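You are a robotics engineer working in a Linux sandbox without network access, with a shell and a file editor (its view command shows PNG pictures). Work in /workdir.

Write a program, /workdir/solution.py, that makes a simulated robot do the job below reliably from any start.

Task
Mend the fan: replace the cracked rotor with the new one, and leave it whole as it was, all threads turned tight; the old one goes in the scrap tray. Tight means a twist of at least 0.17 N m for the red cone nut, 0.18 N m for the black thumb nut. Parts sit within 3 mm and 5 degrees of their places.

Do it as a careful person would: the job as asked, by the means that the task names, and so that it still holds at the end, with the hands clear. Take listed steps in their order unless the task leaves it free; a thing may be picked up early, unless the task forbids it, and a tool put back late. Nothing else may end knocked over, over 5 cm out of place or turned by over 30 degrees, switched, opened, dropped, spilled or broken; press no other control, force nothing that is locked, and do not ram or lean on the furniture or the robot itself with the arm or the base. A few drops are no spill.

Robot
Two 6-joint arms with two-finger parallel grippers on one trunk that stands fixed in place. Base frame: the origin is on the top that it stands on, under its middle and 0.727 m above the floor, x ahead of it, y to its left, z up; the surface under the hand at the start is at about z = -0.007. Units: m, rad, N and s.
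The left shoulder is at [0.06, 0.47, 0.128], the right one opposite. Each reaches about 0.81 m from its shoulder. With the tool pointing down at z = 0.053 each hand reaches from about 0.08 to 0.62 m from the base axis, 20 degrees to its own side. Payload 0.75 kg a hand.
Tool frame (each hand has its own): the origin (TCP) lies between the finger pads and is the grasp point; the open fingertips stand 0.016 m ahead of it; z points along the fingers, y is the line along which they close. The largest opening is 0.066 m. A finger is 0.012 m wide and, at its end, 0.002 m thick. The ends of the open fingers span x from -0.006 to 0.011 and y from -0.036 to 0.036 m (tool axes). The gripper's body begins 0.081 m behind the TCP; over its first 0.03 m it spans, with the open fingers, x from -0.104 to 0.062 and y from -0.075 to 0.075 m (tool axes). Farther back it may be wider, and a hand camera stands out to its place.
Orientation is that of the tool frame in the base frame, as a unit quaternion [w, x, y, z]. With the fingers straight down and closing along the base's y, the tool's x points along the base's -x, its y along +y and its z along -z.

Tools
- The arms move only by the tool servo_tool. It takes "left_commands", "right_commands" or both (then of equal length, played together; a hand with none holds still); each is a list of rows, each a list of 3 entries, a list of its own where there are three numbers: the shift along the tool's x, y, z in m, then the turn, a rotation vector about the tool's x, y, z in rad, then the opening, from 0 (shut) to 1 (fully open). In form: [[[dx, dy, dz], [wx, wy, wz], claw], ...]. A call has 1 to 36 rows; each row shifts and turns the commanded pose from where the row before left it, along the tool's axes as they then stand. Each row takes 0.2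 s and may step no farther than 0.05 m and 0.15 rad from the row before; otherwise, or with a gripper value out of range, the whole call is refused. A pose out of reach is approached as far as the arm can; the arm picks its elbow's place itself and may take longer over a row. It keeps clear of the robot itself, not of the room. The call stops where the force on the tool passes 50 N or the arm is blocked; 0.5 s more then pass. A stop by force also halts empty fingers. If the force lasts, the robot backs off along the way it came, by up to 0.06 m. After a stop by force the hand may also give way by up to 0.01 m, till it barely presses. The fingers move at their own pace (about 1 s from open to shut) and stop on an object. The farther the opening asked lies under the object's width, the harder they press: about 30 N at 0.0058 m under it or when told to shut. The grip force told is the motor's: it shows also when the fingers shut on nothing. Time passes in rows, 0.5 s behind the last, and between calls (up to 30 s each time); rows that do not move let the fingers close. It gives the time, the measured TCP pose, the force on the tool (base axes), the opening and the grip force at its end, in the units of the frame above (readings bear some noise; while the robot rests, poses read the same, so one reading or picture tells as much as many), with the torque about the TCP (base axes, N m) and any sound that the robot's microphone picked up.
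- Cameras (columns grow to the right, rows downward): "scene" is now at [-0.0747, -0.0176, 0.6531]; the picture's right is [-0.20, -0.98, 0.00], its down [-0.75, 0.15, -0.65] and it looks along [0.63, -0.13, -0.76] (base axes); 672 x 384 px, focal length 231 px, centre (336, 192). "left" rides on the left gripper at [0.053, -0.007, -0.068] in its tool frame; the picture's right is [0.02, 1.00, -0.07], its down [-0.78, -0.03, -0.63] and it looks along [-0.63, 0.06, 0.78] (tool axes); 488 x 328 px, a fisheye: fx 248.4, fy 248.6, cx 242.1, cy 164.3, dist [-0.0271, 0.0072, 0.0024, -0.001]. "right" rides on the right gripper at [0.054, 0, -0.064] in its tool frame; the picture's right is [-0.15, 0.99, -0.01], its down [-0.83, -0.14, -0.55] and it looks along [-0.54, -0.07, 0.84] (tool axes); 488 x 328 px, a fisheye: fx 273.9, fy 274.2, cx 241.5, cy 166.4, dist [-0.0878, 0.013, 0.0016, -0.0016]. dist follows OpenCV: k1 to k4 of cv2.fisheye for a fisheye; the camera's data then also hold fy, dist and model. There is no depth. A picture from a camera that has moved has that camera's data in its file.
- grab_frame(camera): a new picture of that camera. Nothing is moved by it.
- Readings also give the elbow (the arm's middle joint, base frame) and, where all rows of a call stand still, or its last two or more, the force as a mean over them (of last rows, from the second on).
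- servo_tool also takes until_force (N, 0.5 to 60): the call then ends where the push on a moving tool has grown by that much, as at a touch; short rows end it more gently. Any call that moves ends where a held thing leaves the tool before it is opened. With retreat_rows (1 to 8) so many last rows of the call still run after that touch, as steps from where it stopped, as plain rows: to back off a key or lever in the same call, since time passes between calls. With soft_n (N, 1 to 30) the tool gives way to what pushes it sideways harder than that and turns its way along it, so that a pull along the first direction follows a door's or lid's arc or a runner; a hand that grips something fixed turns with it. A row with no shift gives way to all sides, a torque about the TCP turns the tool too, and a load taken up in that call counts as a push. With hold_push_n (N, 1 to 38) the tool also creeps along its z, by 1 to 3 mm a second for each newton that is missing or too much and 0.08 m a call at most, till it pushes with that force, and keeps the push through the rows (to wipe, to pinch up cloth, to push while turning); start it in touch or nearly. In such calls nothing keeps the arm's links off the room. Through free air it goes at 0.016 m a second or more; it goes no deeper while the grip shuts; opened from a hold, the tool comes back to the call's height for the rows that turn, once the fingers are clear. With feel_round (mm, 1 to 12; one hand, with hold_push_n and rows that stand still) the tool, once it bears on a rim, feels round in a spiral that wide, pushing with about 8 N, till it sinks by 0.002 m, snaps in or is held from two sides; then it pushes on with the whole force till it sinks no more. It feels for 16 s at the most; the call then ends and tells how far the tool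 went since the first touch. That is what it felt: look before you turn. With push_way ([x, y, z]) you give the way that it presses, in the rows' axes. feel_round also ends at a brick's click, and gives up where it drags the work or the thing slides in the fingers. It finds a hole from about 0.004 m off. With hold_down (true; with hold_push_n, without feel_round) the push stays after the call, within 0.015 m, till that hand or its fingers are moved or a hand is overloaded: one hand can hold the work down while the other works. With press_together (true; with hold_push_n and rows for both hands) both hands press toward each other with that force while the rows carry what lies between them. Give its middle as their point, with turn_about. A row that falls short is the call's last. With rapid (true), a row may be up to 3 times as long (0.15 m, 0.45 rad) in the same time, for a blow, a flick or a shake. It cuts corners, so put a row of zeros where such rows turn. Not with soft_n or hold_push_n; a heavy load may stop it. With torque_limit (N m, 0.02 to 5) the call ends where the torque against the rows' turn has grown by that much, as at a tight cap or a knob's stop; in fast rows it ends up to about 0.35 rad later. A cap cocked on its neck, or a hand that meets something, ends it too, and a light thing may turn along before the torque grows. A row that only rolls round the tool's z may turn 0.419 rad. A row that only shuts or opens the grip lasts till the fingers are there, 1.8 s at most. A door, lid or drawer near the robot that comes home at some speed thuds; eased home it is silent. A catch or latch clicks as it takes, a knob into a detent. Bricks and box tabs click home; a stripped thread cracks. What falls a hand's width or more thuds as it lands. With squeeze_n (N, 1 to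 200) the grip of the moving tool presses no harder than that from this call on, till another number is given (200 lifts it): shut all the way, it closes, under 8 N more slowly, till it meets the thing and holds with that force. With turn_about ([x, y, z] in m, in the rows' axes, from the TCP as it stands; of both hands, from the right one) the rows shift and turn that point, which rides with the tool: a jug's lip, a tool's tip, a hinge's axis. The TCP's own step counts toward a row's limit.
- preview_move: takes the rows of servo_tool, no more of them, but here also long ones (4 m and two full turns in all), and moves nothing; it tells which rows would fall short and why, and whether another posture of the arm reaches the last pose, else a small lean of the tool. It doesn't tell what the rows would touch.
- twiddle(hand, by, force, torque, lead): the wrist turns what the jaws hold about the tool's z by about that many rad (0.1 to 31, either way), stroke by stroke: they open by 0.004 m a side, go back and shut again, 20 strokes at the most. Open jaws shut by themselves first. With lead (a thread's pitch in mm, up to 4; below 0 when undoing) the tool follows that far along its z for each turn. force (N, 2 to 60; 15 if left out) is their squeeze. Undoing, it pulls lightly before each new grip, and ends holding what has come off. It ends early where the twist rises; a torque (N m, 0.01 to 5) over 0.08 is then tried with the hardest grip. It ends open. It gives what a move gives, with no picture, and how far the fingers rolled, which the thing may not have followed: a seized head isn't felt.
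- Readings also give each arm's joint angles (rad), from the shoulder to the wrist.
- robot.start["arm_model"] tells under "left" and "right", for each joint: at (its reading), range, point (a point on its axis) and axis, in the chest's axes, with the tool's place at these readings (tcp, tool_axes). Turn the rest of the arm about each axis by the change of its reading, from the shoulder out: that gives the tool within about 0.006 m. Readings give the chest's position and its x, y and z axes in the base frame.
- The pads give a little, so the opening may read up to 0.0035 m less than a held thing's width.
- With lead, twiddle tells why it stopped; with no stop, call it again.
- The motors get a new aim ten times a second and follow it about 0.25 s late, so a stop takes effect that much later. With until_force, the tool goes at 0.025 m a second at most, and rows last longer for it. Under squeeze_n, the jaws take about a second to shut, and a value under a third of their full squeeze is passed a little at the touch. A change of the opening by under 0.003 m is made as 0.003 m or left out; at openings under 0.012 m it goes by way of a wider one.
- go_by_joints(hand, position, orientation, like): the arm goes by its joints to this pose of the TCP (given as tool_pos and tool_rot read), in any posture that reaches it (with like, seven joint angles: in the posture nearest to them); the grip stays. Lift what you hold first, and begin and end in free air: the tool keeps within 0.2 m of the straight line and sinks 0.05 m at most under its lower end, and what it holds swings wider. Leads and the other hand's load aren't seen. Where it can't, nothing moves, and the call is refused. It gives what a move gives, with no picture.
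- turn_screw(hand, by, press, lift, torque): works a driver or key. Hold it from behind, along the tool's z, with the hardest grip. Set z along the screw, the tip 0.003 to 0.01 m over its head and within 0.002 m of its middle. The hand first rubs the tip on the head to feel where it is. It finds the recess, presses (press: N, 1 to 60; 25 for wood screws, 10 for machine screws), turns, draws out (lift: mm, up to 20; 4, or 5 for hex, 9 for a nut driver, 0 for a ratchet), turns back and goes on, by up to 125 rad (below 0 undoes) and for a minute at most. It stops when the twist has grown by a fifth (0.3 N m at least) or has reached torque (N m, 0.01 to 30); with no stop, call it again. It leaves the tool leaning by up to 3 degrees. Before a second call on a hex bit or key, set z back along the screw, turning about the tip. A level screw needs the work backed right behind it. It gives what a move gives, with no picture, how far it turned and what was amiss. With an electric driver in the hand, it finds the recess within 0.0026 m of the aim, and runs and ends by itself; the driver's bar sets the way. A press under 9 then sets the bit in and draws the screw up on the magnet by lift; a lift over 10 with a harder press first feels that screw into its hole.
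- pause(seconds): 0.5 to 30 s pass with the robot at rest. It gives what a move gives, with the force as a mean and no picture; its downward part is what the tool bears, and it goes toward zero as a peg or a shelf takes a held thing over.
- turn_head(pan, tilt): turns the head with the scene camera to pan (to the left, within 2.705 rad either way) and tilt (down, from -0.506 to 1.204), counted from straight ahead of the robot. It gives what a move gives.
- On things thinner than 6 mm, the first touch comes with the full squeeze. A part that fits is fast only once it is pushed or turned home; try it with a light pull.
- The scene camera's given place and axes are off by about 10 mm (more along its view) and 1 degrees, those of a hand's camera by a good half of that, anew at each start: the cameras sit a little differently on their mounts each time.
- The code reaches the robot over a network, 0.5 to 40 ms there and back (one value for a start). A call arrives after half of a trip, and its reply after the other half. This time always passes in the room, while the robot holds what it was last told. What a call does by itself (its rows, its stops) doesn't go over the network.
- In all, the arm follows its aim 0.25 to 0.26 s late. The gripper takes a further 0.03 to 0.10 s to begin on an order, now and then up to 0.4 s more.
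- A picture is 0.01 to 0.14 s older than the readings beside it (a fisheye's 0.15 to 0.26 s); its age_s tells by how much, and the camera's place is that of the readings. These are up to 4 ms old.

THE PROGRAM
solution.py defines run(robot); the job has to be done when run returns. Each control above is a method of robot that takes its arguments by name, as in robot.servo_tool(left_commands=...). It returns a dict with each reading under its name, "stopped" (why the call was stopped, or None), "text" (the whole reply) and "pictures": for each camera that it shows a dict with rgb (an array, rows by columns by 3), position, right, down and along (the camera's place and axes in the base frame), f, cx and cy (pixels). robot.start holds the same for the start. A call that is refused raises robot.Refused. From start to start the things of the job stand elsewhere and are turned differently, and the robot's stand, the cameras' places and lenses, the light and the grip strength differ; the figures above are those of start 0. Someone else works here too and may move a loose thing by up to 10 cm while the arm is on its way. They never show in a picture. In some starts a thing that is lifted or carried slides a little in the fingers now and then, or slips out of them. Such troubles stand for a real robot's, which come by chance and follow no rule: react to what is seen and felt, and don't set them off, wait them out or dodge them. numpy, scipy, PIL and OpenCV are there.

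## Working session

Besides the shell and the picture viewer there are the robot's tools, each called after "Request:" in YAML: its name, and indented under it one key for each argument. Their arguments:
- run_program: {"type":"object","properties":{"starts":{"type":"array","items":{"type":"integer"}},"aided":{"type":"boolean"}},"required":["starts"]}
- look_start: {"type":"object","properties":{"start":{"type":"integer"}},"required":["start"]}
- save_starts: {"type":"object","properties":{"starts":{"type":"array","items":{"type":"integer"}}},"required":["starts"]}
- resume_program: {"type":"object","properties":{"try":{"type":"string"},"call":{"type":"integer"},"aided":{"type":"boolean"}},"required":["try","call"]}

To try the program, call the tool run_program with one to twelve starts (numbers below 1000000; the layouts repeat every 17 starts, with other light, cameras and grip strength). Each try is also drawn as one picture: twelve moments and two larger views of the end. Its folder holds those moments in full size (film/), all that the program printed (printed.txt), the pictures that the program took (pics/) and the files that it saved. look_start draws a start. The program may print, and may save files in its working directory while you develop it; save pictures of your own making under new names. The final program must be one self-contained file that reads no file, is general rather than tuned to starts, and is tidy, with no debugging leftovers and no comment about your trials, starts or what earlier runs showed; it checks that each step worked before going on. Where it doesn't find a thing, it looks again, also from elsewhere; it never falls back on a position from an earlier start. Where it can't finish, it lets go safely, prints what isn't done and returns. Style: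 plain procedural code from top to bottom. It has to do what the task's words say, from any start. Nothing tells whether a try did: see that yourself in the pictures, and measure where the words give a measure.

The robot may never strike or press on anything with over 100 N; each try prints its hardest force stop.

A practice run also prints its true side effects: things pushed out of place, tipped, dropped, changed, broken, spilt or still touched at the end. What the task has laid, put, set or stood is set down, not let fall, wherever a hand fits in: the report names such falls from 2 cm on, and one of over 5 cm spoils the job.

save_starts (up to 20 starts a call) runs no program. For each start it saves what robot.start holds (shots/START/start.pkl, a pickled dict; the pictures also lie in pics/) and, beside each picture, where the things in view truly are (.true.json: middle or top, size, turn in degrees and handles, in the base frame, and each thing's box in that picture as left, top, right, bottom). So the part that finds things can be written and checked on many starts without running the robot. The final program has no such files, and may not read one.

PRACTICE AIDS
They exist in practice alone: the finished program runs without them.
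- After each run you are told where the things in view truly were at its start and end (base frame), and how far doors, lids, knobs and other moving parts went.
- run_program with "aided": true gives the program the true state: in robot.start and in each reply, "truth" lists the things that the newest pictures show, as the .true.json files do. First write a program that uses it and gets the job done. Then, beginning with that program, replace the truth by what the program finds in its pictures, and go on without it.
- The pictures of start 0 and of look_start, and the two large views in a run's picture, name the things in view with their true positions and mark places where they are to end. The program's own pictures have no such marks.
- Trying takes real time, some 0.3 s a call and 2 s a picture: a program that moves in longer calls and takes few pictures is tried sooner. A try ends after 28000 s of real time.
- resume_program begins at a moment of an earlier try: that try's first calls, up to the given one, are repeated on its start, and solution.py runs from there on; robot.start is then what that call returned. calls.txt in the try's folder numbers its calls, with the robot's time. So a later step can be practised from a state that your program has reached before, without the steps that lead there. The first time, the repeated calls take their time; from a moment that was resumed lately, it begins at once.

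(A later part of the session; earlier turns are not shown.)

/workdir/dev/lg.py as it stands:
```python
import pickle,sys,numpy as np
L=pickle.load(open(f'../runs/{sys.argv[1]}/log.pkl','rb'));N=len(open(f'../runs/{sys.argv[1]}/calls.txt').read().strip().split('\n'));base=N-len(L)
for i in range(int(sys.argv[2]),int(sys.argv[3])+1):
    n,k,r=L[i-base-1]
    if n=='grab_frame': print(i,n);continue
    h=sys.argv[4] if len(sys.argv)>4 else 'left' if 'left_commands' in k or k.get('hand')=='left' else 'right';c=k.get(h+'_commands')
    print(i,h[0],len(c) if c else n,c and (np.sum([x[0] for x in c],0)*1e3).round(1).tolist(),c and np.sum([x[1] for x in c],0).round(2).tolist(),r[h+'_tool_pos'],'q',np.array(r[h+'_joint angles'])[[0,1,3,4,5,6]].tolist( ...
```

Request:
run_program:
  starts: [1,2,4,5,6,8]
  aided: true

```text
start 1: the program ran to its end; ended at 851 s after 499 calls; force stops 0; side effects: vent frame is still touched; picture: runs/017_start1/film.png
truly, at the start (base frame, m): exhaust fan frame middle [0.398, 0.093, 0.045], turned -125.0 degrees; new rotor middle [0.222, -0.134, 0.014], turned 89.0 degrees; wire guard middle [0.398, 0.093, 0.091], turned -125.0 degrees; red cone nut middle [0.398, 0.093, 0.069], turned -125.0 degrees; black thumb nut middle [0.38, 0.196, 0.083], turned -125.0 degrees; black thumb nut middle [0.416, -0.01, 0.083], turned -125.0 degrees; cracked rotor middle [0.396, 0.091, 0.046], turned -125.0 degrees; scrap tray top [0.381, -0.276, 0.006], turned 84.0 degrees; scrap tray middle [0.381, -0.276, 0.013], turned -96.0 degrees; fan repair board middle [0.341, 0.044, -0.002], turned -93.0 degrees; exhaust fan leaflet middle [0.633, 0.03, 0.121], turned -93.0 degrees
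truly, at the end (base frame, m): exhaust fan frame middle [0.291, 0.028, 0.045], turned 156.0 degrees; new rotor middle [0.291, 0.031, 0.046], turned 93.0 degrees; wire guard middle [0.385, 0.316, 0.021], turned -160.0 degrees; red cone nut middle [0.194, 0.196, 0.005], turned 17.0 degrees; black thumb nut middle [0.25, 0.278, 0.01], turned 8.0 degrees; black thumb nut middle [0.245, 0.22, 0.01], turned -22.0 degrees; cracked rotor middle [0.382, -0.273, 0.018], turned 139.0 degrees; fan repair board middle [0.343, 0.045, -0.002], turned -93.0 degrees; scrap tray middle [0.383, -0.276, 0.013], turned -96.0 degrees; exhaust fan leaflet middle [0.633, 0.03, 0.121], turned -93.0 degrees
391 tightening the cone nut : the cone nut doesn't stay where it was seen
444 tightening the cone nut : the cone nut doesn't stay where it was seen
499 tightening the cone nut : the cone nut doesn't stay where it was seen

start 2: the program ran to its end; ended at 1082 s after 591 calls; force stops 0; side effects: none; picture: runs/017_start2/film.png
truly, at the start (base frame, m): exhaust fan frame middle [0.306, 0.044, 0.051], turned -48.0 degrees; new rotor middle [0.187, -0.164, 0.02], turned -65.0 degrees; wire guard middle [0.306, 0.044, 0.099], turned -48.0 degrees; red cone nut middle [0.306, 0.044, 0.077], turned -48.0 degrees; black thumb nut middle [0.197, 0.049, 0.091], turned -48.0 degrees; black thumb nut middle [0.414, 0.038, 0.091], turned -48.0 degrees; cracked rotor middle [0.308, 0.042, 0.053], turned -48.0 degrees; scrap tray top [0.361, -0.328, 0.012], turned -92.0 degrees; fan repair board middle [0.311, -0.002, 0.003], turned -92.0 degrees; scrap tray middle [0.361, -0.328, 0.019], turned 88.0 degrees; exhaust fan leaflet middle [0.591, -0.017, 0.123],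 turned -93.0 degrees
truly, at the end (base frame, m): exhaust fan frame middle [0.306, 0.04, 0.051], turned -48.0 degrees; new rotor middle [0.307, 0.038, 0.053], turned -72.0 degrees; wire guard middle [0.305, 0.039, 0.099], turned -48.0 degrees; red cone nut middle [0.306, 0.04, 0.077], turned -27.0 degrees; black thumb nut middle [0.197, 0.046, 0.091], turned -71.0 degrees; black thumb nut middle [0.415, 0.035, 0.091], turned -25.0 degrees; cracked rotor middle [0.362, -0.33, 0.024], turned -73.0 degrees; scrap tray top [0.361, -0.328, 0.012], turned -92.0 degrees; scrap tray middle [0.361, -0.328, 0.019], turned 88.0 degrees; fan repair board middle [0.311, -0.002, 0.003], turned -92.0 degrees

start 4: the program ran to its end; ended at 1124 s after 621 calls; force stops 0; side effects: none; picture: runs/017_start4/film.png
truly, at the start (base frame, m): exhaust fan frame middle [0.239, 0.103, 0.047], turned -41.0 degrees; new rotor middle [0.286, -0.117, 0.016], turned -29.0 degrees; wire guard middle [0.239, 0.103, 0.094], turned -41.0 degrees; red cone nut middle [0.239, 0.103, 0.072], turned -41.0 degrees; black thumb nut middle [0.132, 0.097, 0.086], turned -41.0 degrees; black thumb nut middle [0.346, 0.11, 0.086], turned -41.0 degrees; cracked rotor middle [0.241, 0.102, 0.048], turned -41.0 degrees; scrap tray top [0.366, -0.328, 0.008], turned -84.0 degrees; fan repair board middle [0.276, -0.03, 0.0], turned -84.0 degrees; exhaust fan leaflet middle [0.547, -0.014, 0.119], turned -90.0 degrees; scrap tray middle [0.366, -0.328, 0.015], turned 96.0 degrees
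truly, at the end (base frame, m): exhaust fan frame middle [0.235, 0.106, 0.047], turned -42.0 degrees; new rotor middle [0.236, 0.103, 0.048], turned -68.0 degrees; wire guard middle [0.236, 0.104, 0.094], turned -51.0 degrees; red cone nut middle [0.235, 0.106, 0.072], turned -179.0 degrees; black thumb nut middle [0.128, 0.1, 0.086], turned 126.0 degrees; black thumb nut middle [0.342, 0.112, 0.086], turned 115.0 degrees; cracked rotor middle [0.368, -0.33, 0.02], turned -66.0 degrees; scrap tray top [0.367, -0.328, 0.008], turned -84.0 degrees; scrap tray middle [0.367, -0.328, 0.015], turned 96.0 degrees; fan repair board middle [0.276, -0.03, 0.0], turned -84.0 degrees

start 5: the program ran to its end; ended at 1138 s after 618 calls; force stops 0; side effects: none; picture: runs/017_start5/film.png
truly, at the start (base frame, m): exhaust fan frame middle [0.359, 0.03, 0.047], turned -71.0 degrees; new rotor middle [0.235, -0.236, 0.016], turned -9.0 degrees; wire guard middle [0.359, 0.03, 0.093], turned -71.0 degrees; red cone nut middle [0.359, 0.03, 0.071], turned -71.0 degrees; black thumb nut middle [0.266, 0.077, 0.085], turned -71.0 degrees; black thumb nut middle [0.453, -0.017, 0.085], turned -71.0 degrees; cracked rotor middle [0.361, 0.027, 0.048], turned -71.0 degrees; scrap tray top [0.405, -0.339, 0.009], turned 91.0 degrees; fan repair board middle [0.327, -0.045, 0.0], turned -87.0 degrees; scrap tray middle [0.405, -0.339, 0.016], turned -89.0 degrees; exhaust fan leaflet middle [0.607, 0.002, 0.125], turned -85.0 degrees
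truly, at the end (base frame, m): exhaust fan frame middle [0.359, 0.031, 0.047], turned -71.0 degrees; new rotor middle [0.362, 0.031, 0.048], turned -25.0 degrees; wire guard middle [0.359, 0.03, 0.093], turned -71.0 degrees; red cone nut middle [0.359, 0.031, 0.071], turned 71.0 degrees; black thumb nut middle [0.265, 0.077, 0.085], turned 31.0 degrees; black thumb nut middle [0.453, -0.015, 0.085], turned 96.0 degrees; cracked rotor middle [0.417, -0.345, 0.02], turned -68.0 degrees; scrap tray top [0.407, -0.339, 0.009], turned 91.0 degrees; scrap tray middle [0.407, -0.339, 0.016], turned -89.0 degrees; fan repair board middle [0.329, -0.045, 0.0], turned -87.0 degrees
427 fitting the guard : the guard is not on its seat

start 6: the program ran to its end; ended at 1233 s after 699 calls; force stops 0; side effects: none; picture: runs/017_start6/film.png
truly, at the start (base frame, m): exhaust fan frame middle [0.324, -0.013, 0.048], turned -81.0 degrees; new rotor middle [0.255, -0.237, 0.018], turned -85.0 degrees; wire guard middle [0.324, -0.013, 0.094], turned -81.0 degrees; red cone nut middle [0.324, -0.013, 0.073], turned -81.0 degrees; black thumb nut middle [0.24, 0.049, 0.086], turned -81.0 degrees; black thumb nut middle [0.409, -0.075, 0.086], turned -81.0 degrees; cracked rotor middle [0.325, -0.016, 0.05], turned -81.0 degrees; scrap tray top [0.394, -0.348, 0.01], turned -82.0 degrees; fan repair board middle [0.305, -0.039, 0.002], turned -85.0 degrees; scrap tray middle [0.394, -0.348, 0.017], turned 98.0 degrees; exhaust fan leaflet middle [0.597, -0.025, 0.127], turned -91.0 degrees
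truly, at the end (base frame, m): exhaust fan frame middle [0.352, 0.02, 0.048], turned -81.0 degrees; new rotor middle [0.351, 0.017, 0.05], turned -108.0 degrees; wire guard middle [0.352, 0.02, 0.094], turned -81.0 degrees; red cone nut middle [0.352, 0.02, 0.073], turned 104.0 degrees; black thumb nut middle [0.267, 0.082, 0.086], turned 43.0 degrees; black thumb nut middle [0.436, -0.041, 0.086], turned 126.0 degrees; cracked rotor middle [0.396, -0.349, 0.022], turned -64.0 degrees; scrap tray top [0.395, -0.347, 0.01], turned -82.0 degrees; fan repair board middle [0.306, -0.039, 0.002], turned -85.0 degrees; exhaust fan leaflet middle [0.597, -0.025, 0.127], turned -91.0 degrees; scrap tray middle [0.395, -0.347, 0.017], turned 98.0 degrees
85 bringing the fan within reach of both hands : the fan didn't get to its place
659 putting the fan back : the fan didn't get to its place
679 putting the fan back : the fan didn't get to its place
699 putting the fan back : the fan didn't get to its place

start 8: the program ran to its end; ended at 180 s after 133 calls; force stops 0; side effects: none; picture: runs/017_start8/film.png
truly, at the start (base frame, m): exhaust fan frame middle [0.336, 0.172, 0.051], turned -52.0 degrees; new rotor middle [0.197, -0.069, 0.017], turned 179.0 degrees; wire guard middle [0.336, 0.172, 0.101], turned -52.0 degrees; red cone nut middle [0.336, 0.172, 0.078], turned -52.0 degrees; black thumb nut middle [0.222, 0.186, 0.092], turned -52.0 degrees; black thumb nut middle [0.449, 0.158, 0.092], turned -52.0 degrees; cracked rotor middle [0.338, 0.17, 0.052], turned -52.0 degrees; scrap tray top [0.404, -0.219, 0.009], turned 88.0 degrees; fan repair board middle [0.351, 0.073, 0.0], turned -91.0 degrees; scrap tray middle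 [0.404, -0.219, 0.017], turned -92.0 degrees; exhaust fan leaflet middle [0.609, -0.066, 0.121], turned -92.0 degrees
truly, at the end (base frame, m): exhaust fan frame middle [0.336, 0.172, 0.051], turned -52.0 degrees; new rotor middle [0.197, -0.069, 0.017], turned 179.0 degrees; wire guard middle [0.336, 0.172, 0.101], turned -52.0 degrees; red cone nut middle [0.336, 0.172, 0.078], turned -52.0 degrees; black thumb nut middle [0.222, 0.186, 0.092], turned -52.0 degrees; black thumb nut middle [0.449, 0.158, 0.092], turned -52.0 degrees; cracked rotor middle [0.338, 0.17, 0.052], turned -52.0 degrees; scrap tray top [0.404, -0.219, 0.009], turned 88.0 degrees; fan repair board middle [0.351, 0.073, 0.0], turned -91.0 degrees; scrap tray middle [0.404, -0.219, 0.017], turned -92.0 degrees; exhaust fan leaflet middle [0.609, -0.066, 0.121], turned -92.0 degrees
71 making room for the fan : the new rotor doesn't stay where it was seen
102 making room for the fan : the new rotor doesn't stay where it was seen
133 making room for the fan : the new rotor doesn't stay where it was seen
```

```bash
cd /workdir/dev; tail -qn1 ../runs/017*/dbg.txt; cat > d.sh <<'E'
#!/bin/bash
# d.sh run from to [exclude regex]
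awk -v a=$2 -v b=$3 '{n=substr($1,2)+0} n>=a && n<=b' /workdir/runs/$1/dbg.txt | grep -Ev "${4:- search | fit }" | sed 's/  */ /g; s/thumb nut/tn/; s/\(\.[0-9][0-9]\)[0-9][0-9]\b/\1/g' | cut -c1-${W:-150}
E
chmod +x d.sh; ./d.sh 017_start1 222 245; echo; ./d.sh 017_start1 335 352; echo; ./d.sh 017_start8 44 56 xxx; echo; ./d.sh 017_start6 50 100 'search|fit|settle'; ./d.sh 017_start6 640 660
```

```text
[499 851s] real 1648 cpu 33
[591 1082s] real 2291 cpu 46
[621 1124s] real 2252 cpu 46
[618 1138s] real 2449 cpu 49
[699 1233s] real 2425 cpu 44
[133 180s] real 158 cpu 19
[224 392s] loose guard 224 [388.3 314.3 1.7] -1.1 [-0.04 -0.18] ([0.385, 0.315, 0.021], -160.0, 0)
[224 392s] CHECK taking off the cone nut
[229 403s] track 229 False [1. 0.96 1. 0.8 ] 0.93 89.0 0.47 [ 0.2 -0.1 0. 0.1 -0.1] [ 0. -0.1 -0. ] ([0.291, 0.027, 0.045], 155.0, 0)
[232 407s] settle 1 [0.4 0.1 0.3] [3.2 2.5 1.5]
[234 410s] nut cone nut [-0.5 0.5 0.1] [ 1.2 -0.7 2.8] ([0.291, 0.027, 0.069], 155.0, 0)
[234 410s] settle 0 [ 1.2 -0.7 1.3] [2.8 2. 0. ]
[235 414s] grip cone nut 0.0 F[-0.8, 1.6, 0.3] T0.08
[237 417s] nut cone nut [-0.5 0.5 0.7] [ 1.2 -2. 3.5] ([0.291, 0.027, 0.07], 116.0, 0)
[238 419s] settle 1 [-0.1 -0.1 1.9] [-2.5 -0.8 0.5]
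[239 422s] grip cone nut 0.0 F[-1.6, 3.5, -0.6] T0.09
[241 428s] nut cone nut [-0.4 0.8 1.7] [ 0.5 -1.4 3.9] ([0.291, 0.027, 0.071], 76.0, 0)
[242 429s] settle 1 [ 0.1 -1.1 2.4] [-0.7 -2.1 0. ]
[243 433s] grip cone nut 0.0 F[-1.7, 5.3, -3.6] T0.07
[245 437s] nut cone nut [-0.7 0.3 2.6] [ 0.3 -0.4 4.6] ([0.291, 0.027, 0.072], 37.0, 0)

[335 593s] slide 20.3 [ 0.1 -1. 22.8] F[-5.1, -9.2, -1.9] T-0.06
[336 595s] slide 12.8 [-0.1 -1. 13.3] F[-1.3, -2.8, -1.3] T-0.02
[337 596s] slide 5.4 [-0.3 -1.2 5. ] F[-1.5, -3.6, -1.9] T0.04
[338 598s] slide -2.0 [-0.4 -0.7 0.6] F[-0.4, -0.7, 0.5] T0.03
[342 601s] track 342 False [0.93 0.97 1. 0. ] 0.96 59.0 0.58 [ 0.1 -1.7 0.6 -3.2 -0. ] [ 1.4 0.9 -0.2] ([0.291, 0.027, 0.045], 156.0, 0)
[342 601s] seated new rotor [-0.1 0.6 -0.3] [0.19 0.21] ([0.29, 0.031, 0.046], 93.0, 0)
[342 601s] CHECK tightening the cone nut
[347 611s] track 347 False [0.89 1. 1. 1. ] 0.96 96.0 0.78 [-0. 2.4 0.1 3.2 -0.1] [-0.3 0.6 0.3] ([0.291, 0.027, 0.045], 156.0, 0)
[352 621s] hold fan [0.2 0.4 4.9] F[-0.2, -1.0, -1.7] T-0.05 [ 0.806 0.178 2.283 2.204 0.506 -1. ]

[45 62s] arm right [(0.87, 0.93), (0.9, 0.89), (0.9, 1.0), (0.93, 0.97), (0.91, 0.98)] [-0.09 0.03 0.10 1.41 -0.76 -4.30] [0.33 0.17 0.08 0.66 1.07] [
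[45 62s] diagonal [(4.975191530942258, -0.9040339987940746), (-0.2060213688357837, 0.6667623280008219)]
[45 62s] search new rotor 6746 0.71 [-151.7 64.2 -9.7]
[45 62s] fit new rotor 23 [ -1.6 -1.3 0.5 -0.2 -2.6 -23.6] 0.64
[45 62s] loose new rotor 23 [195.5 -81.6 -2.8] -9.2 [-0.14 0.015 ] ([0.197, -0.069, 0.017], 179.0, 10)
[45 62s] search tray 4736 0.91 [ 52.5 -87.5 0. ]
[45 62s] fit tray 23 [ -1.5 2. 0.5 -0.5 -5.5 -26.6] 0.79
[45 62s] loose tray 23 [ 399.7 -230. 6.9] 0.5 [-0.31 0.03] ([0.404, -0.219, 0.017], -92.0, 0)
[45 62s] CHECK making room for the fan
[47 68s] search new rotor 729 0.62 [ 4.4 16. 0. ]
[47 68s] fit new rotor 47 [ 2. -1.4 7.4 3.9 -177.8 -28.8] 0.87
[47 68s] loose new rotor 47 [201.9 -67. 4.6] -1.8 [-10.28 -0.05] ([0.197, -0.069, 0.017], 179.0, 10)
[50 71s] search new rotor 841 0.83 [0. 0. 0.]
[50 71s] fit new rotor 50 [ 0. -0.4 0.3 -1.8 -0.2 -2.6] 0.89
[50 71s] loose new rotor 50 [201.9 -67.4 4.9] -1.5 [-10.29 0.06] ([0.197, -0.069, 0.017], 179.0, 10)
[53 75s] search new rotor 4 0.22 [-4. 9. -9.7]
[53 75s] fit new rotor 53 [ 0.9 -0.7 3.7 60.1 -23.4 -8.7] 0.37
[53 75s] loose new rotor 53 None None None ([0.197, -0.069, 0.017], 179.0, 10)
[56 80s] search new rotor 841 0.82 [0. 0. 0.]
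[56 80s] fit new rotor 56 [ 0.2 -0.3 0. -0.6 -3.8 1.9] 0.89
[56 80s] loose new rotor 56 [202.2 -67.7 4.9] -1.5 [-10.50 0.08] ([0.197, -0.069, 0.017], 179.0, 10)

[50 77s] loose new rotor 50 [ 259.1 -231.6 6.8] -0.2 [-0.03 -0.07] ([0.255, -0.237, 0.018], -85.0, 0)
[53 81s] loose new rotor 53 [ 259.3 -231.5 6.5] -0.4 [-0.01 -0.03] ([0.255, -0.237, 0.018], -85.0, 0)
[57 87s] grip new rotor 0.6 F[-1.9, -2.2, 0.9] T0.03
[61 93s] hold new rotor 1 0.84 [ 0.1 0.3 29.4] was [ 0.1 0. 29.6] [ 0.32 -0.03] ([0.242, -0.212, 0.049], -85.0, 0)
[64 98s] down [ 0.1 0.9 -0.3] F[-2.0, -1.7, 9.9] T0.01
[67 100s] loose new rotor 67 [ 244.8 -206.1 6.5] -0.4 [ 0.00 -0.02] ([0.241, -0.211, 0.018], -85.0, 0)
[70 106s] CHECK bringing the fan within reach of both hands
[73 112s] track 73 False [0.86 0.75 1. 0.96] 0.87 78.0 0.55 [ 0.3 0.2 -0. 0.7 0. ] [ 0.1 0. -0.1] ([0.324, -0.013, 0.048], -81.0, 0)
[75 115s] track 75 False [0.68 0.95 0.95 0.76] 0.81 77.0 0.62 [-0.2 -0.1 0. -0.8 -0.1] [-0. 0. 0.1] ([0.324, -0.013, 0.048], -81.0, 0)
[79 120s] grip guard 0.1 F[-3.1, 4.0, -1.7] T-0.05
[80 122s] lifted [-1.1 4. 5. ] F[-7.3, 12.0, -16.1] T-0.01
[81 125s] carried [-4.1 1.5 0.4] F[3.5, -7.1, -9.0] T0.07
[82 126s] set [-4.3 1.9 0.3] F[-2.1, 2.7, 2.1] T0.01
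[85 130s] track 85 False [0.96 0.93 0.92 0.76] 0.89 78.0 0.65 [ 0.9 -1. -0. -152.5 0.1] [ 0. 0.1 -0.1] ([0.292, 0.019, 0.048], -34.0, 0)
[85 130s] TROUBLE bringing the fan within reach of both hands the fan didn't get to its place
[89 133s] CHECK bringing the fan within reach of both hands
[92 135s] track 92 False [0.96 0.93 0.92 0.76] 0.89 78.0 0.70 [ 0. 0.2 0. -0.6 0. ] [-0.1 0.2 0.3] ([0.292, 0.019, 0.048], -34.0, 0)
[94 137s] track 94 False [0.81 0.91 0.95 0.67] 0.82 76.0 0.60 [-0.3 0.4 -0. -1.2 -0. ] [-0.2 0.5 -0.3] ([0.292, 0.019, 0.048], -34.0, 0)
[97 142s] grip guard -0.2 F[0.3, 1.6, -0.4] T0.03
[98 143s] lifted [-2.3 4.2 10.1] F[-4.3, 7.7, -13.0] T0.02
[99 145s] carried [-2.8 3.1 3. ] F[-1.6, 5.0, -13.4] T-0.00
[100 146s] set [-3.7 4.6 0.7] F[-4.7, 10.0, 2.8] T-0.07
[640 1151s] track 640 False [0.82 1. 0.92 0. ] 0.90 66.0 1.0 [ 1.2 1.9 -0. -16.4 0.5] [0.5 0.3 0.3] ([0.293, 0.025, 0.048], -26.0, 0)
[640 1151s] seated near tn [-0.4 -0.4 0.5] [0.00 0.00] ([0.193, -0.009, 0.086], 98.0, 0)
[640 1151s] CHECK putting the fan back
[646 1162s] track 646 False [0.81 0.92 0.88 0.77] 0.84 76.0 0.75 [ 0.1 -0.2 0. -0.9 -0.1] [ 0.1 0.1 -0. ] ([0.293, 0.025, 0.048], -26.0, 0)
[648 1164s] track 648 False [0.82 0.91 0.95 0.79] 0.86 80.0 0.61 [-0.1 0.4 0. 0.6 -0. ] [-0.1 0.4 0.1] ([0.293, 0.025, 0.048], -26.0, 0)
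[651 1168s] settle 1 [0.2 0.4 0.3] [-2.4 1. 2.7]
[652 1169s] grip guard 0.0 F[-0.1, 0.7, 0.0] T0.01
[653 1171s] lifted [-1.2 2.9 11. ] F[-2.2, 4.3, -10.7] T0.02
[654 1173s] carried [20.2 15.8 13.2] F[4.7, 2.3, -1.2] T0.08
[655 1176s] set [24.8 21.5 8.3] F[-3.6, 21.7, 3.2] T0.35
[659 1181s] track 659 False [0.84 0.81 1. 1. ] 0.89 78.0 0.82 [ 5.1 10.1 0. -12.8 -0.1] [ 0. -0.2 0.1] ([0.356, 0.018, 0.048], -79.0, 0)
[659 1181s] TROUBLE putting the fan back the fan didn't get to its place
```

```bash
cd /workdir/dev && ./d.sh 017_start1 270 284 ; ./d.sh 017_start1 354 366 xxx; echo; python3 lg.py 017_start6 653 655 | cut -c1-220; python3 - <<'E'
import pickle
L=pickle.load(open('../runs/017_start6/log.pkl','rb'))
for i in(653,654):print([l for l in L[i][2]['text'].split('\n') if not l.startswith(('left_','right_','chest','head','time'))])
E
awk '/fitting the guard/{p=1} /tightening the far/{p=0} p' ../runs/017_start4/dbg.txt | grep -Ev ' search | fit ' | sed 's/  */ /g' | cut -c1-260
```

```text
[270 494s] pull [ 0.4 -0.9 18.9] F[3.7, -6.8, 1.0] T0.04
[275 505s] hold cone nut 1 0.93 [ 1.2 0.2 18.8] was [ 1. -0. 18.9] [-0.508 -0.14] ([0.256, 0.415, 0.046], 5.0, 0)
[277 508s] settle 0 [ 0.2 -0.8 0.4] [ 1.3 0.9 -3.2]
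[278 509s] down [ 0.8 -0.6 -1.3] F[-4.1, 1.0, 8.2] T-0.02
[281 512s] loose cone nut 281 None None None ([0.256, 0.407, 0.049], 1.0, 1)
[284 517s] loose cone nut 284 None None None ([0.238, 0.413, 0.139], 1.0, 0)
[284 517s] loose cone nut 284 [327.4 338.6 2.8] -0.0 [-0.01 0.00] ([0.238, 0.413, 0.139], 1.0, 0)
[284 517s] CHECK putting the old rotor in the scrap tray
[356 627s] search cone nut 0 0.2 None
[356 627s] loose cone nut 356 None None None ([0.194, 0.196, 0.005], 17.0, 138)
[356 627s] search cone nut 2478 0.32 [106.2 4.3 0. ]
[356 627s] fit cone nut 356 [ 0.4 0.2 -0. 0.2 0.7 -0. ] 0.61
[356 627s] loose cone nut 356 [434. 343.1 3.4] -0.0 [ 0.042 -0.01] ([0.194, 0.196, 0.005], 17.0, 138)
[359 632s] search cone nut 49 0.2 None
[359 632s] loose cone nut 359 None None None ([0.194, 0.196, 0.005], 17.0, 138)
[362 636s] search cone nut 7 0.2 None
[362 636s] loose cone nut 362 None None None ([0.194, 0.196, 0.005], 17.0, 138)
[362 636s] search cone nut 4662 0.25 [49.8 73.7 0. ]
[362 636s] fit cone nut 362 [ 0. 0.2 -0.2 -0.2 -0.1 -0. ] 0.29
[362 636s] loose cone nut 362 None None None ([0.194, 0.196, 0.005], 17.0, 138)
[364 638s] search cone nut 0 0.2 None
[364 638s] loose cone nut 364 None None None ([0.194, 0.196, 0.005], 17.0, 138)
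[364 638s] search cone nut 6330 0.25 [ 28.5 107.7 -8.9]
[364 638s] fit cone nut 364 [ 1.9 -1.7 -0. 0.3 -0.1 -0. ] 0.32
[364 638s] loose cone nut 364 None None None ([0.194, 0.196, 0.005], 17.0, 138)
[366 642s] search cone nut 0 0.2 None
[366 642s] loose cone nut 366 None None None ([0.194, 0.196, 0.005], 17.0, 138)
[366 642s] search cone nut 4359 0.24 [-28.5 114. -8.9]
[366 642s] fit cone nut 366 [ 3.2 -1.2 -0. 0.3 0.1 0. ] 0.68
[366 642s] loose cone nut 366 [408.7 455.8 -5.4] -8.9 [ 0.00 -0.01] ([0.194, 0.196, 0.005], 17.0, 138)

653 l 6 [-0.3, 0.1, -20.1] [0.0, -0.0, -0.0] [0.2919, 0.0284, 0.1286] q [1.08, 0.536, 1.126, 0.014, 1.503, -0.159] F [-2.2, 4.3, -10.7] -0.02 w 0.0302 
654 l 10 [-36.5, 36.8, -1.8] [-0.02, 0.0, 0.97] [0.3464, 0.0028, 0.1309] q [1.023, 0.792, 0.665, -0.007, 1.712, -1.138] F [4.7, 2.3, -1.2] -0.08 w 0.0302 
655 l 10 [0.3, -0.4, 19.8] [0.0, -0.0, -0.0] [0.3509, 0.0085, 0.126] q [1.012, 0.754, 0.752, -0.012, 1.649, -1.148] F [-3.6, 21.7, 3.2] -0.34 w 0.0302 
["left joints allow a turn about the tool's z of: [1.92, -4.189]"]
["left joints allow a turn about the tool's z of: [1.92, -4.189]"]
[425 767s] CHECK fitting the guard
[429 774s] loose guard 429 [323.9 321. 4.5] -1.5 [-0.0298 0.3157] ([0.323, 0.321, 0.022], 15.0, 4)
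[432 780s] loose guard 432 [323.7 320.4 4.5] -1.5 [-0.0619 0.3585] ([0.324, 0.321, 0.022], 15.0, 4)
[435 785s] settle 1 [ 0.8 -0.2 -0.8] [6. 0.8 0.8]
[436 786s] grip guard -0.1 F[-0.7, 0.4, 0.5] T-0.00
[439 792s] hold guard 8 0.3818 [ 1.1 0.5 36.1] was [ 0.9 -0. 42.1] [ 3.0547 -0.1807] ([0.29, 0.033, 0.132], -35.0, 4)
[439 792s] track 439 False [0.58 0.68 0.64 0.69] 0.6552 38.0 0.5652 [ 0.1 0.4 -0. -0.3 -0. ] [ 0.1 0. -0. ] ([0.293, 0.035, 0.047], -25.0, 0)
[441 795s] hold guard 8 0.4561 [ 0.3 0.4 43.5] was [ 0.9 -0. 42.1] [-0.4339 -0.2826] ([0.294, 0.034, 0.117], -35.0, 3)
[441 795s] track 441 False [0.64 0.95 0.77 0.57] 0.75 45.0 0.6383 [ 0. 0.3 0. -0.3 0. ] [-0. 0.1 0.1] ([0.293, 0.035, 0.047], -25.0, 0)
[446 801s] settle 4 [-0.1 -0.5 0.6] [ 2.1 -3. -0.2]
[447 803s] slide 10.1 [0.5 0.6 9.2] F[0.9, -1.4, -1.3] T-0.02
[448 804s] slide 4.1 [ 1.1 -0.1 4. ] F[0.1, 0.4, -0.2] T0.00
[449 806s] slide -2.0 [ 1.8 -1.1 2.7] F[-1.7, 2.4, 0.4] T-0.01
[453 809s] track 453 False [0.79 0.95 0.85 0.86] 0.8523 75.0 0.5556 [-0.1 -0.2 -0. 2. -0. ] [ 0. -0.1 0. ] ([0.293, 0.035, 0.047], -25.0, 0)
[453 809s] seated guard [ 0.8 -1.2 -0.1] [1.0246 0.2105] ([0.295, 0.034, 0.094], -34.0, 0)
```

```bash
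cd /workdir/dev && for s in 1 2 4 5 6; do echo == $s; grep -E -B1 ' slide | felt ' ../runs/017_start$s/dbg.txt | grep -v '^--' | sed 's/  */ /g; s/ T-\?0\.[0-9]*//; s/F\[[^,]*,[^,]*, /F/; s/^\[\([0-9]*\) [0-9]*s\]/\1/' | awk '/settle/{printf "\n"} {printf "%s | ", substr($0,1,/felt/?170:40)}' | sed 's/[0-9]* slide//g'; echo; done
```

```text
== 1

333 settle 1 [ 0.3 -0.3 1.3] [-1.8 1.2 - |  27.7 [ 0.2 -2. 26.5] F-2.3] |  20.3 [ 0.1 -1. 22.8] F-1.9] |  12.8 [-0.1 -1. 13.3] F-1.3] |  5.4 [-0.3 -1.2 5. ] F-1.9] |  -2.0 [-0.4 -0.7 0.6] F0.5] | 
== 2

319 settle 0 [-0.3 0.3 -0.7] [ 2. -0.6 - |  28.7 [-0.1 0.1 28. ] F0.7] |  21.0 [-0.6 -0.2 20.7] F-1.7] |  13.3 [-0.9 -0.8 13.1] F-1.9] |  5.7 [-0.7 -0.4 6. ] F0.2] |  -2.0 [-0.7 -1.1 1.4] F-1.7] | 
356 settle 1 [ 0.2 -0.1 -0.4] [ 5.1 -1.8 |  4.0 [ 0.3 -0. 6.4] F-0.5] | 
419 settle 1 [-0.1 -0.2 -0.2] [-2.8 -0.8 |  10.3 [-0.4 0.2 6.9] F0.0] |  4.1 [-0.6 1.5 1.6] F-3.8] |  -2.0 [-0.2 0. -0.4] F0.5] | 
444 settle 1 [ 0.4 -0.2 -0.9] [-0.7 -0.8 |  4.0 [0.6 0.3 6.4] F6.2] | 
513 settle 6 [-0.2 -0.7 0. ] [ 4.7 -2.1  |  4.0 [ 0.6 -0.8 12.2] F6.1] | 515 felt [-0.2 2.7 6.3] F4.3] the left tool went since the first touch: [-0.0009, 0.0038, -0.006] | stopped in row 5 (left hand): it sank and bears again, or is held from | 
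== 4

333 settle 4 [-0.4 0.2 0.7] [ 0.2 -2.1 - |  28.4 [ 0.2 -0.8 28.6] F-2.8] |  20.8 [-0.5 0. 21. ] F-0.4] |  13.2 [ 0.5 -0. 12.4] F-0.7] |  5.6 [ 0.4 -0.8 4.4] F-2.2] |  -2.0 [ 0.1 -0.1 -0.2] F-0.8] | 
373 settle 4 [ 0.2 -0.3 -0.9] [1. 2. 2.1 |  4.0 [-0.8 0.7 10.5] F2.6] | 375 felt [ 0.2 -0.1 5.3] F2.9] the left tool went since the first touch: [-0.0003, 0.0002, -0.0003] | 
446 settle 4 [-0.1 -0.5 0.6] [ 2.1 -3. - |  10.1 [0.5 0.6 9.2] F-1.3] |  4.1 [ 1.1 -0.1 4. ] F-0.2] |  -2.0 [ 1.8 -1.1 2.7] F0.4] | 
472 settle 3 [-0.3 0. 0.1] [ 1.5 8. -0.6 |  4.0 [-0.3 0.8 5.6] F-2.0] | 
544 settle 2 [-0.1 0.4 1. ] [-4.1 1.1 -0 |  4.0 [-0.4 0.5 11.9] F5.3] | 546 felt [0.7 1.3 5.7] F3.7] the left tool went since the first touch: [0.0008, 0.0009, -0.0062] | stopped in row 5 (left hand): it sank and bears again, or is held from  | 
== 5

318 settle 0 [-0.2 0.2 0.3] [-4.4 1.5 -1 |  27.7 [-1.1 -1.7 24.3] F-3.4] |  20.3 [ 0.1 -0.9 18.3] F-2.8] |  12.8 [ 0.1 -1.2 13. ] F-2.9] |  5.4 [ 0.1 -0.7 3.1] F-4.5] |  -2.0 [ 0.5 -0.2 -0.1] F1.1] | 
355 settle 1 [-0.4 -0. 0.1] [ 1.5 -5.3 2 |  4.0 [-0.3 -0.5 5.5] F2.4] | 
419 settle 1 [-0.1 0.3 -0.7] [ 4.1 -6.3  |  6.9 [ 1.6 -0.6 14.2] F4.6] | 421 felt [-1.1 1.4 -0.6] F2.2] the left tool went since the first touch: [-0.0028, 0.0017, -0.0149] | stopped in row 5 (left hand): it sank and bears again, or is held fr |  -2.0 [-0.2 0.1 8.3] F-1.5] | 423 felt [ 3. 1.8 -1.1] F8.6] the left tool went since the first touch: [0.0027, 0.0019, -0.0016] | 
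470 settle 1 [ 0.1 -0.3 -1.1] [ 6.4 -4.7 |  4.0 [-0.1 -0. 5.6] F-2.1] | 
537 settle 3 [ 0.4 -0.2 -0.6] [-0.1 5.3  |  4.0 [ 0.6 -3. 10.7] F7.4] | 539 felt [0.6 1.4 4.8] F4.8] the left tool went since the first touch: [0.0002, 0.0045, -0.006] | stopped in row 5 (left hand): it sank and bears again, or is held from t | 
== 6

355 settle 3 [0.1 0.2 1.1] [-1.6 0.9 -0. |  27.7 [-0.4 -0.9 28.6] F-2.2] |  20.3 [ 0.4 0.6 23.7] F4.8] |  12.8 [ 0.5 1.4 23.6] F9.4] | 359 felt [-0.5 -0.9 0.1] F0.9] the right tool went since the first touch: [-0.0011, -0.0022, -0.0235] | stopped in row 5 (right hand): it sank and bears again, or is held |  5.4 [-0.3 0.4 20.6] F-3.2] | 361 felt [-0. 0.6 0. ] F0.4] the right tool went since the first touch: [0.0001, -0.0001, -0.0168] | stopped in row 5 (right hand): it sank and bears again, or is held fr |  -2.0 [ 0.1 0.8 10.8] F-3.0] | 363 felt [-0. 0.4 0.1] F-1.6] the right tool went since the first touch: [0.0, -0.0005, -0.0094] | stopped in row 5 (right hand): it sank and bears again, or is held from | 
397 settle 3 [-0.1 0. 0.8] [-4.1 -4.6 1. |  4.0 [-0.7 1.5 10.5] F2.3] | 399 felt [ 0.3 -0.4 5.4] F11.3] the left tool went since the first touch: [0.0, 0.0, -0.0004] | 
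467 settle 1 [-0.1 -0.2 -0.2] [ 5.7 -2.7 |  6.9 [0.8 0.8 4.3] F-1.4] |  -2.0 [0.8 0.7 0. ] F-0.3] | 
489 settle 0 [ 0. -0.5 -0.9] [ 0.3 -1. 0 |  4.0 [0.2 0.6 5.6] F4.8] | 
559 settle 3 [ 0.4 -0.1 -0.8] [-3.9 3.7  |  4.0 [ 0.8 -1.3 11.4] F5.7] | 561 felt [0.3 1.3 5.1] F3.9] the left tool went since the first touch: [-0.0005, 0.0026, -0.0061] | stopped in row 5 (left hand): it sank and bears again, or is held from | 
```

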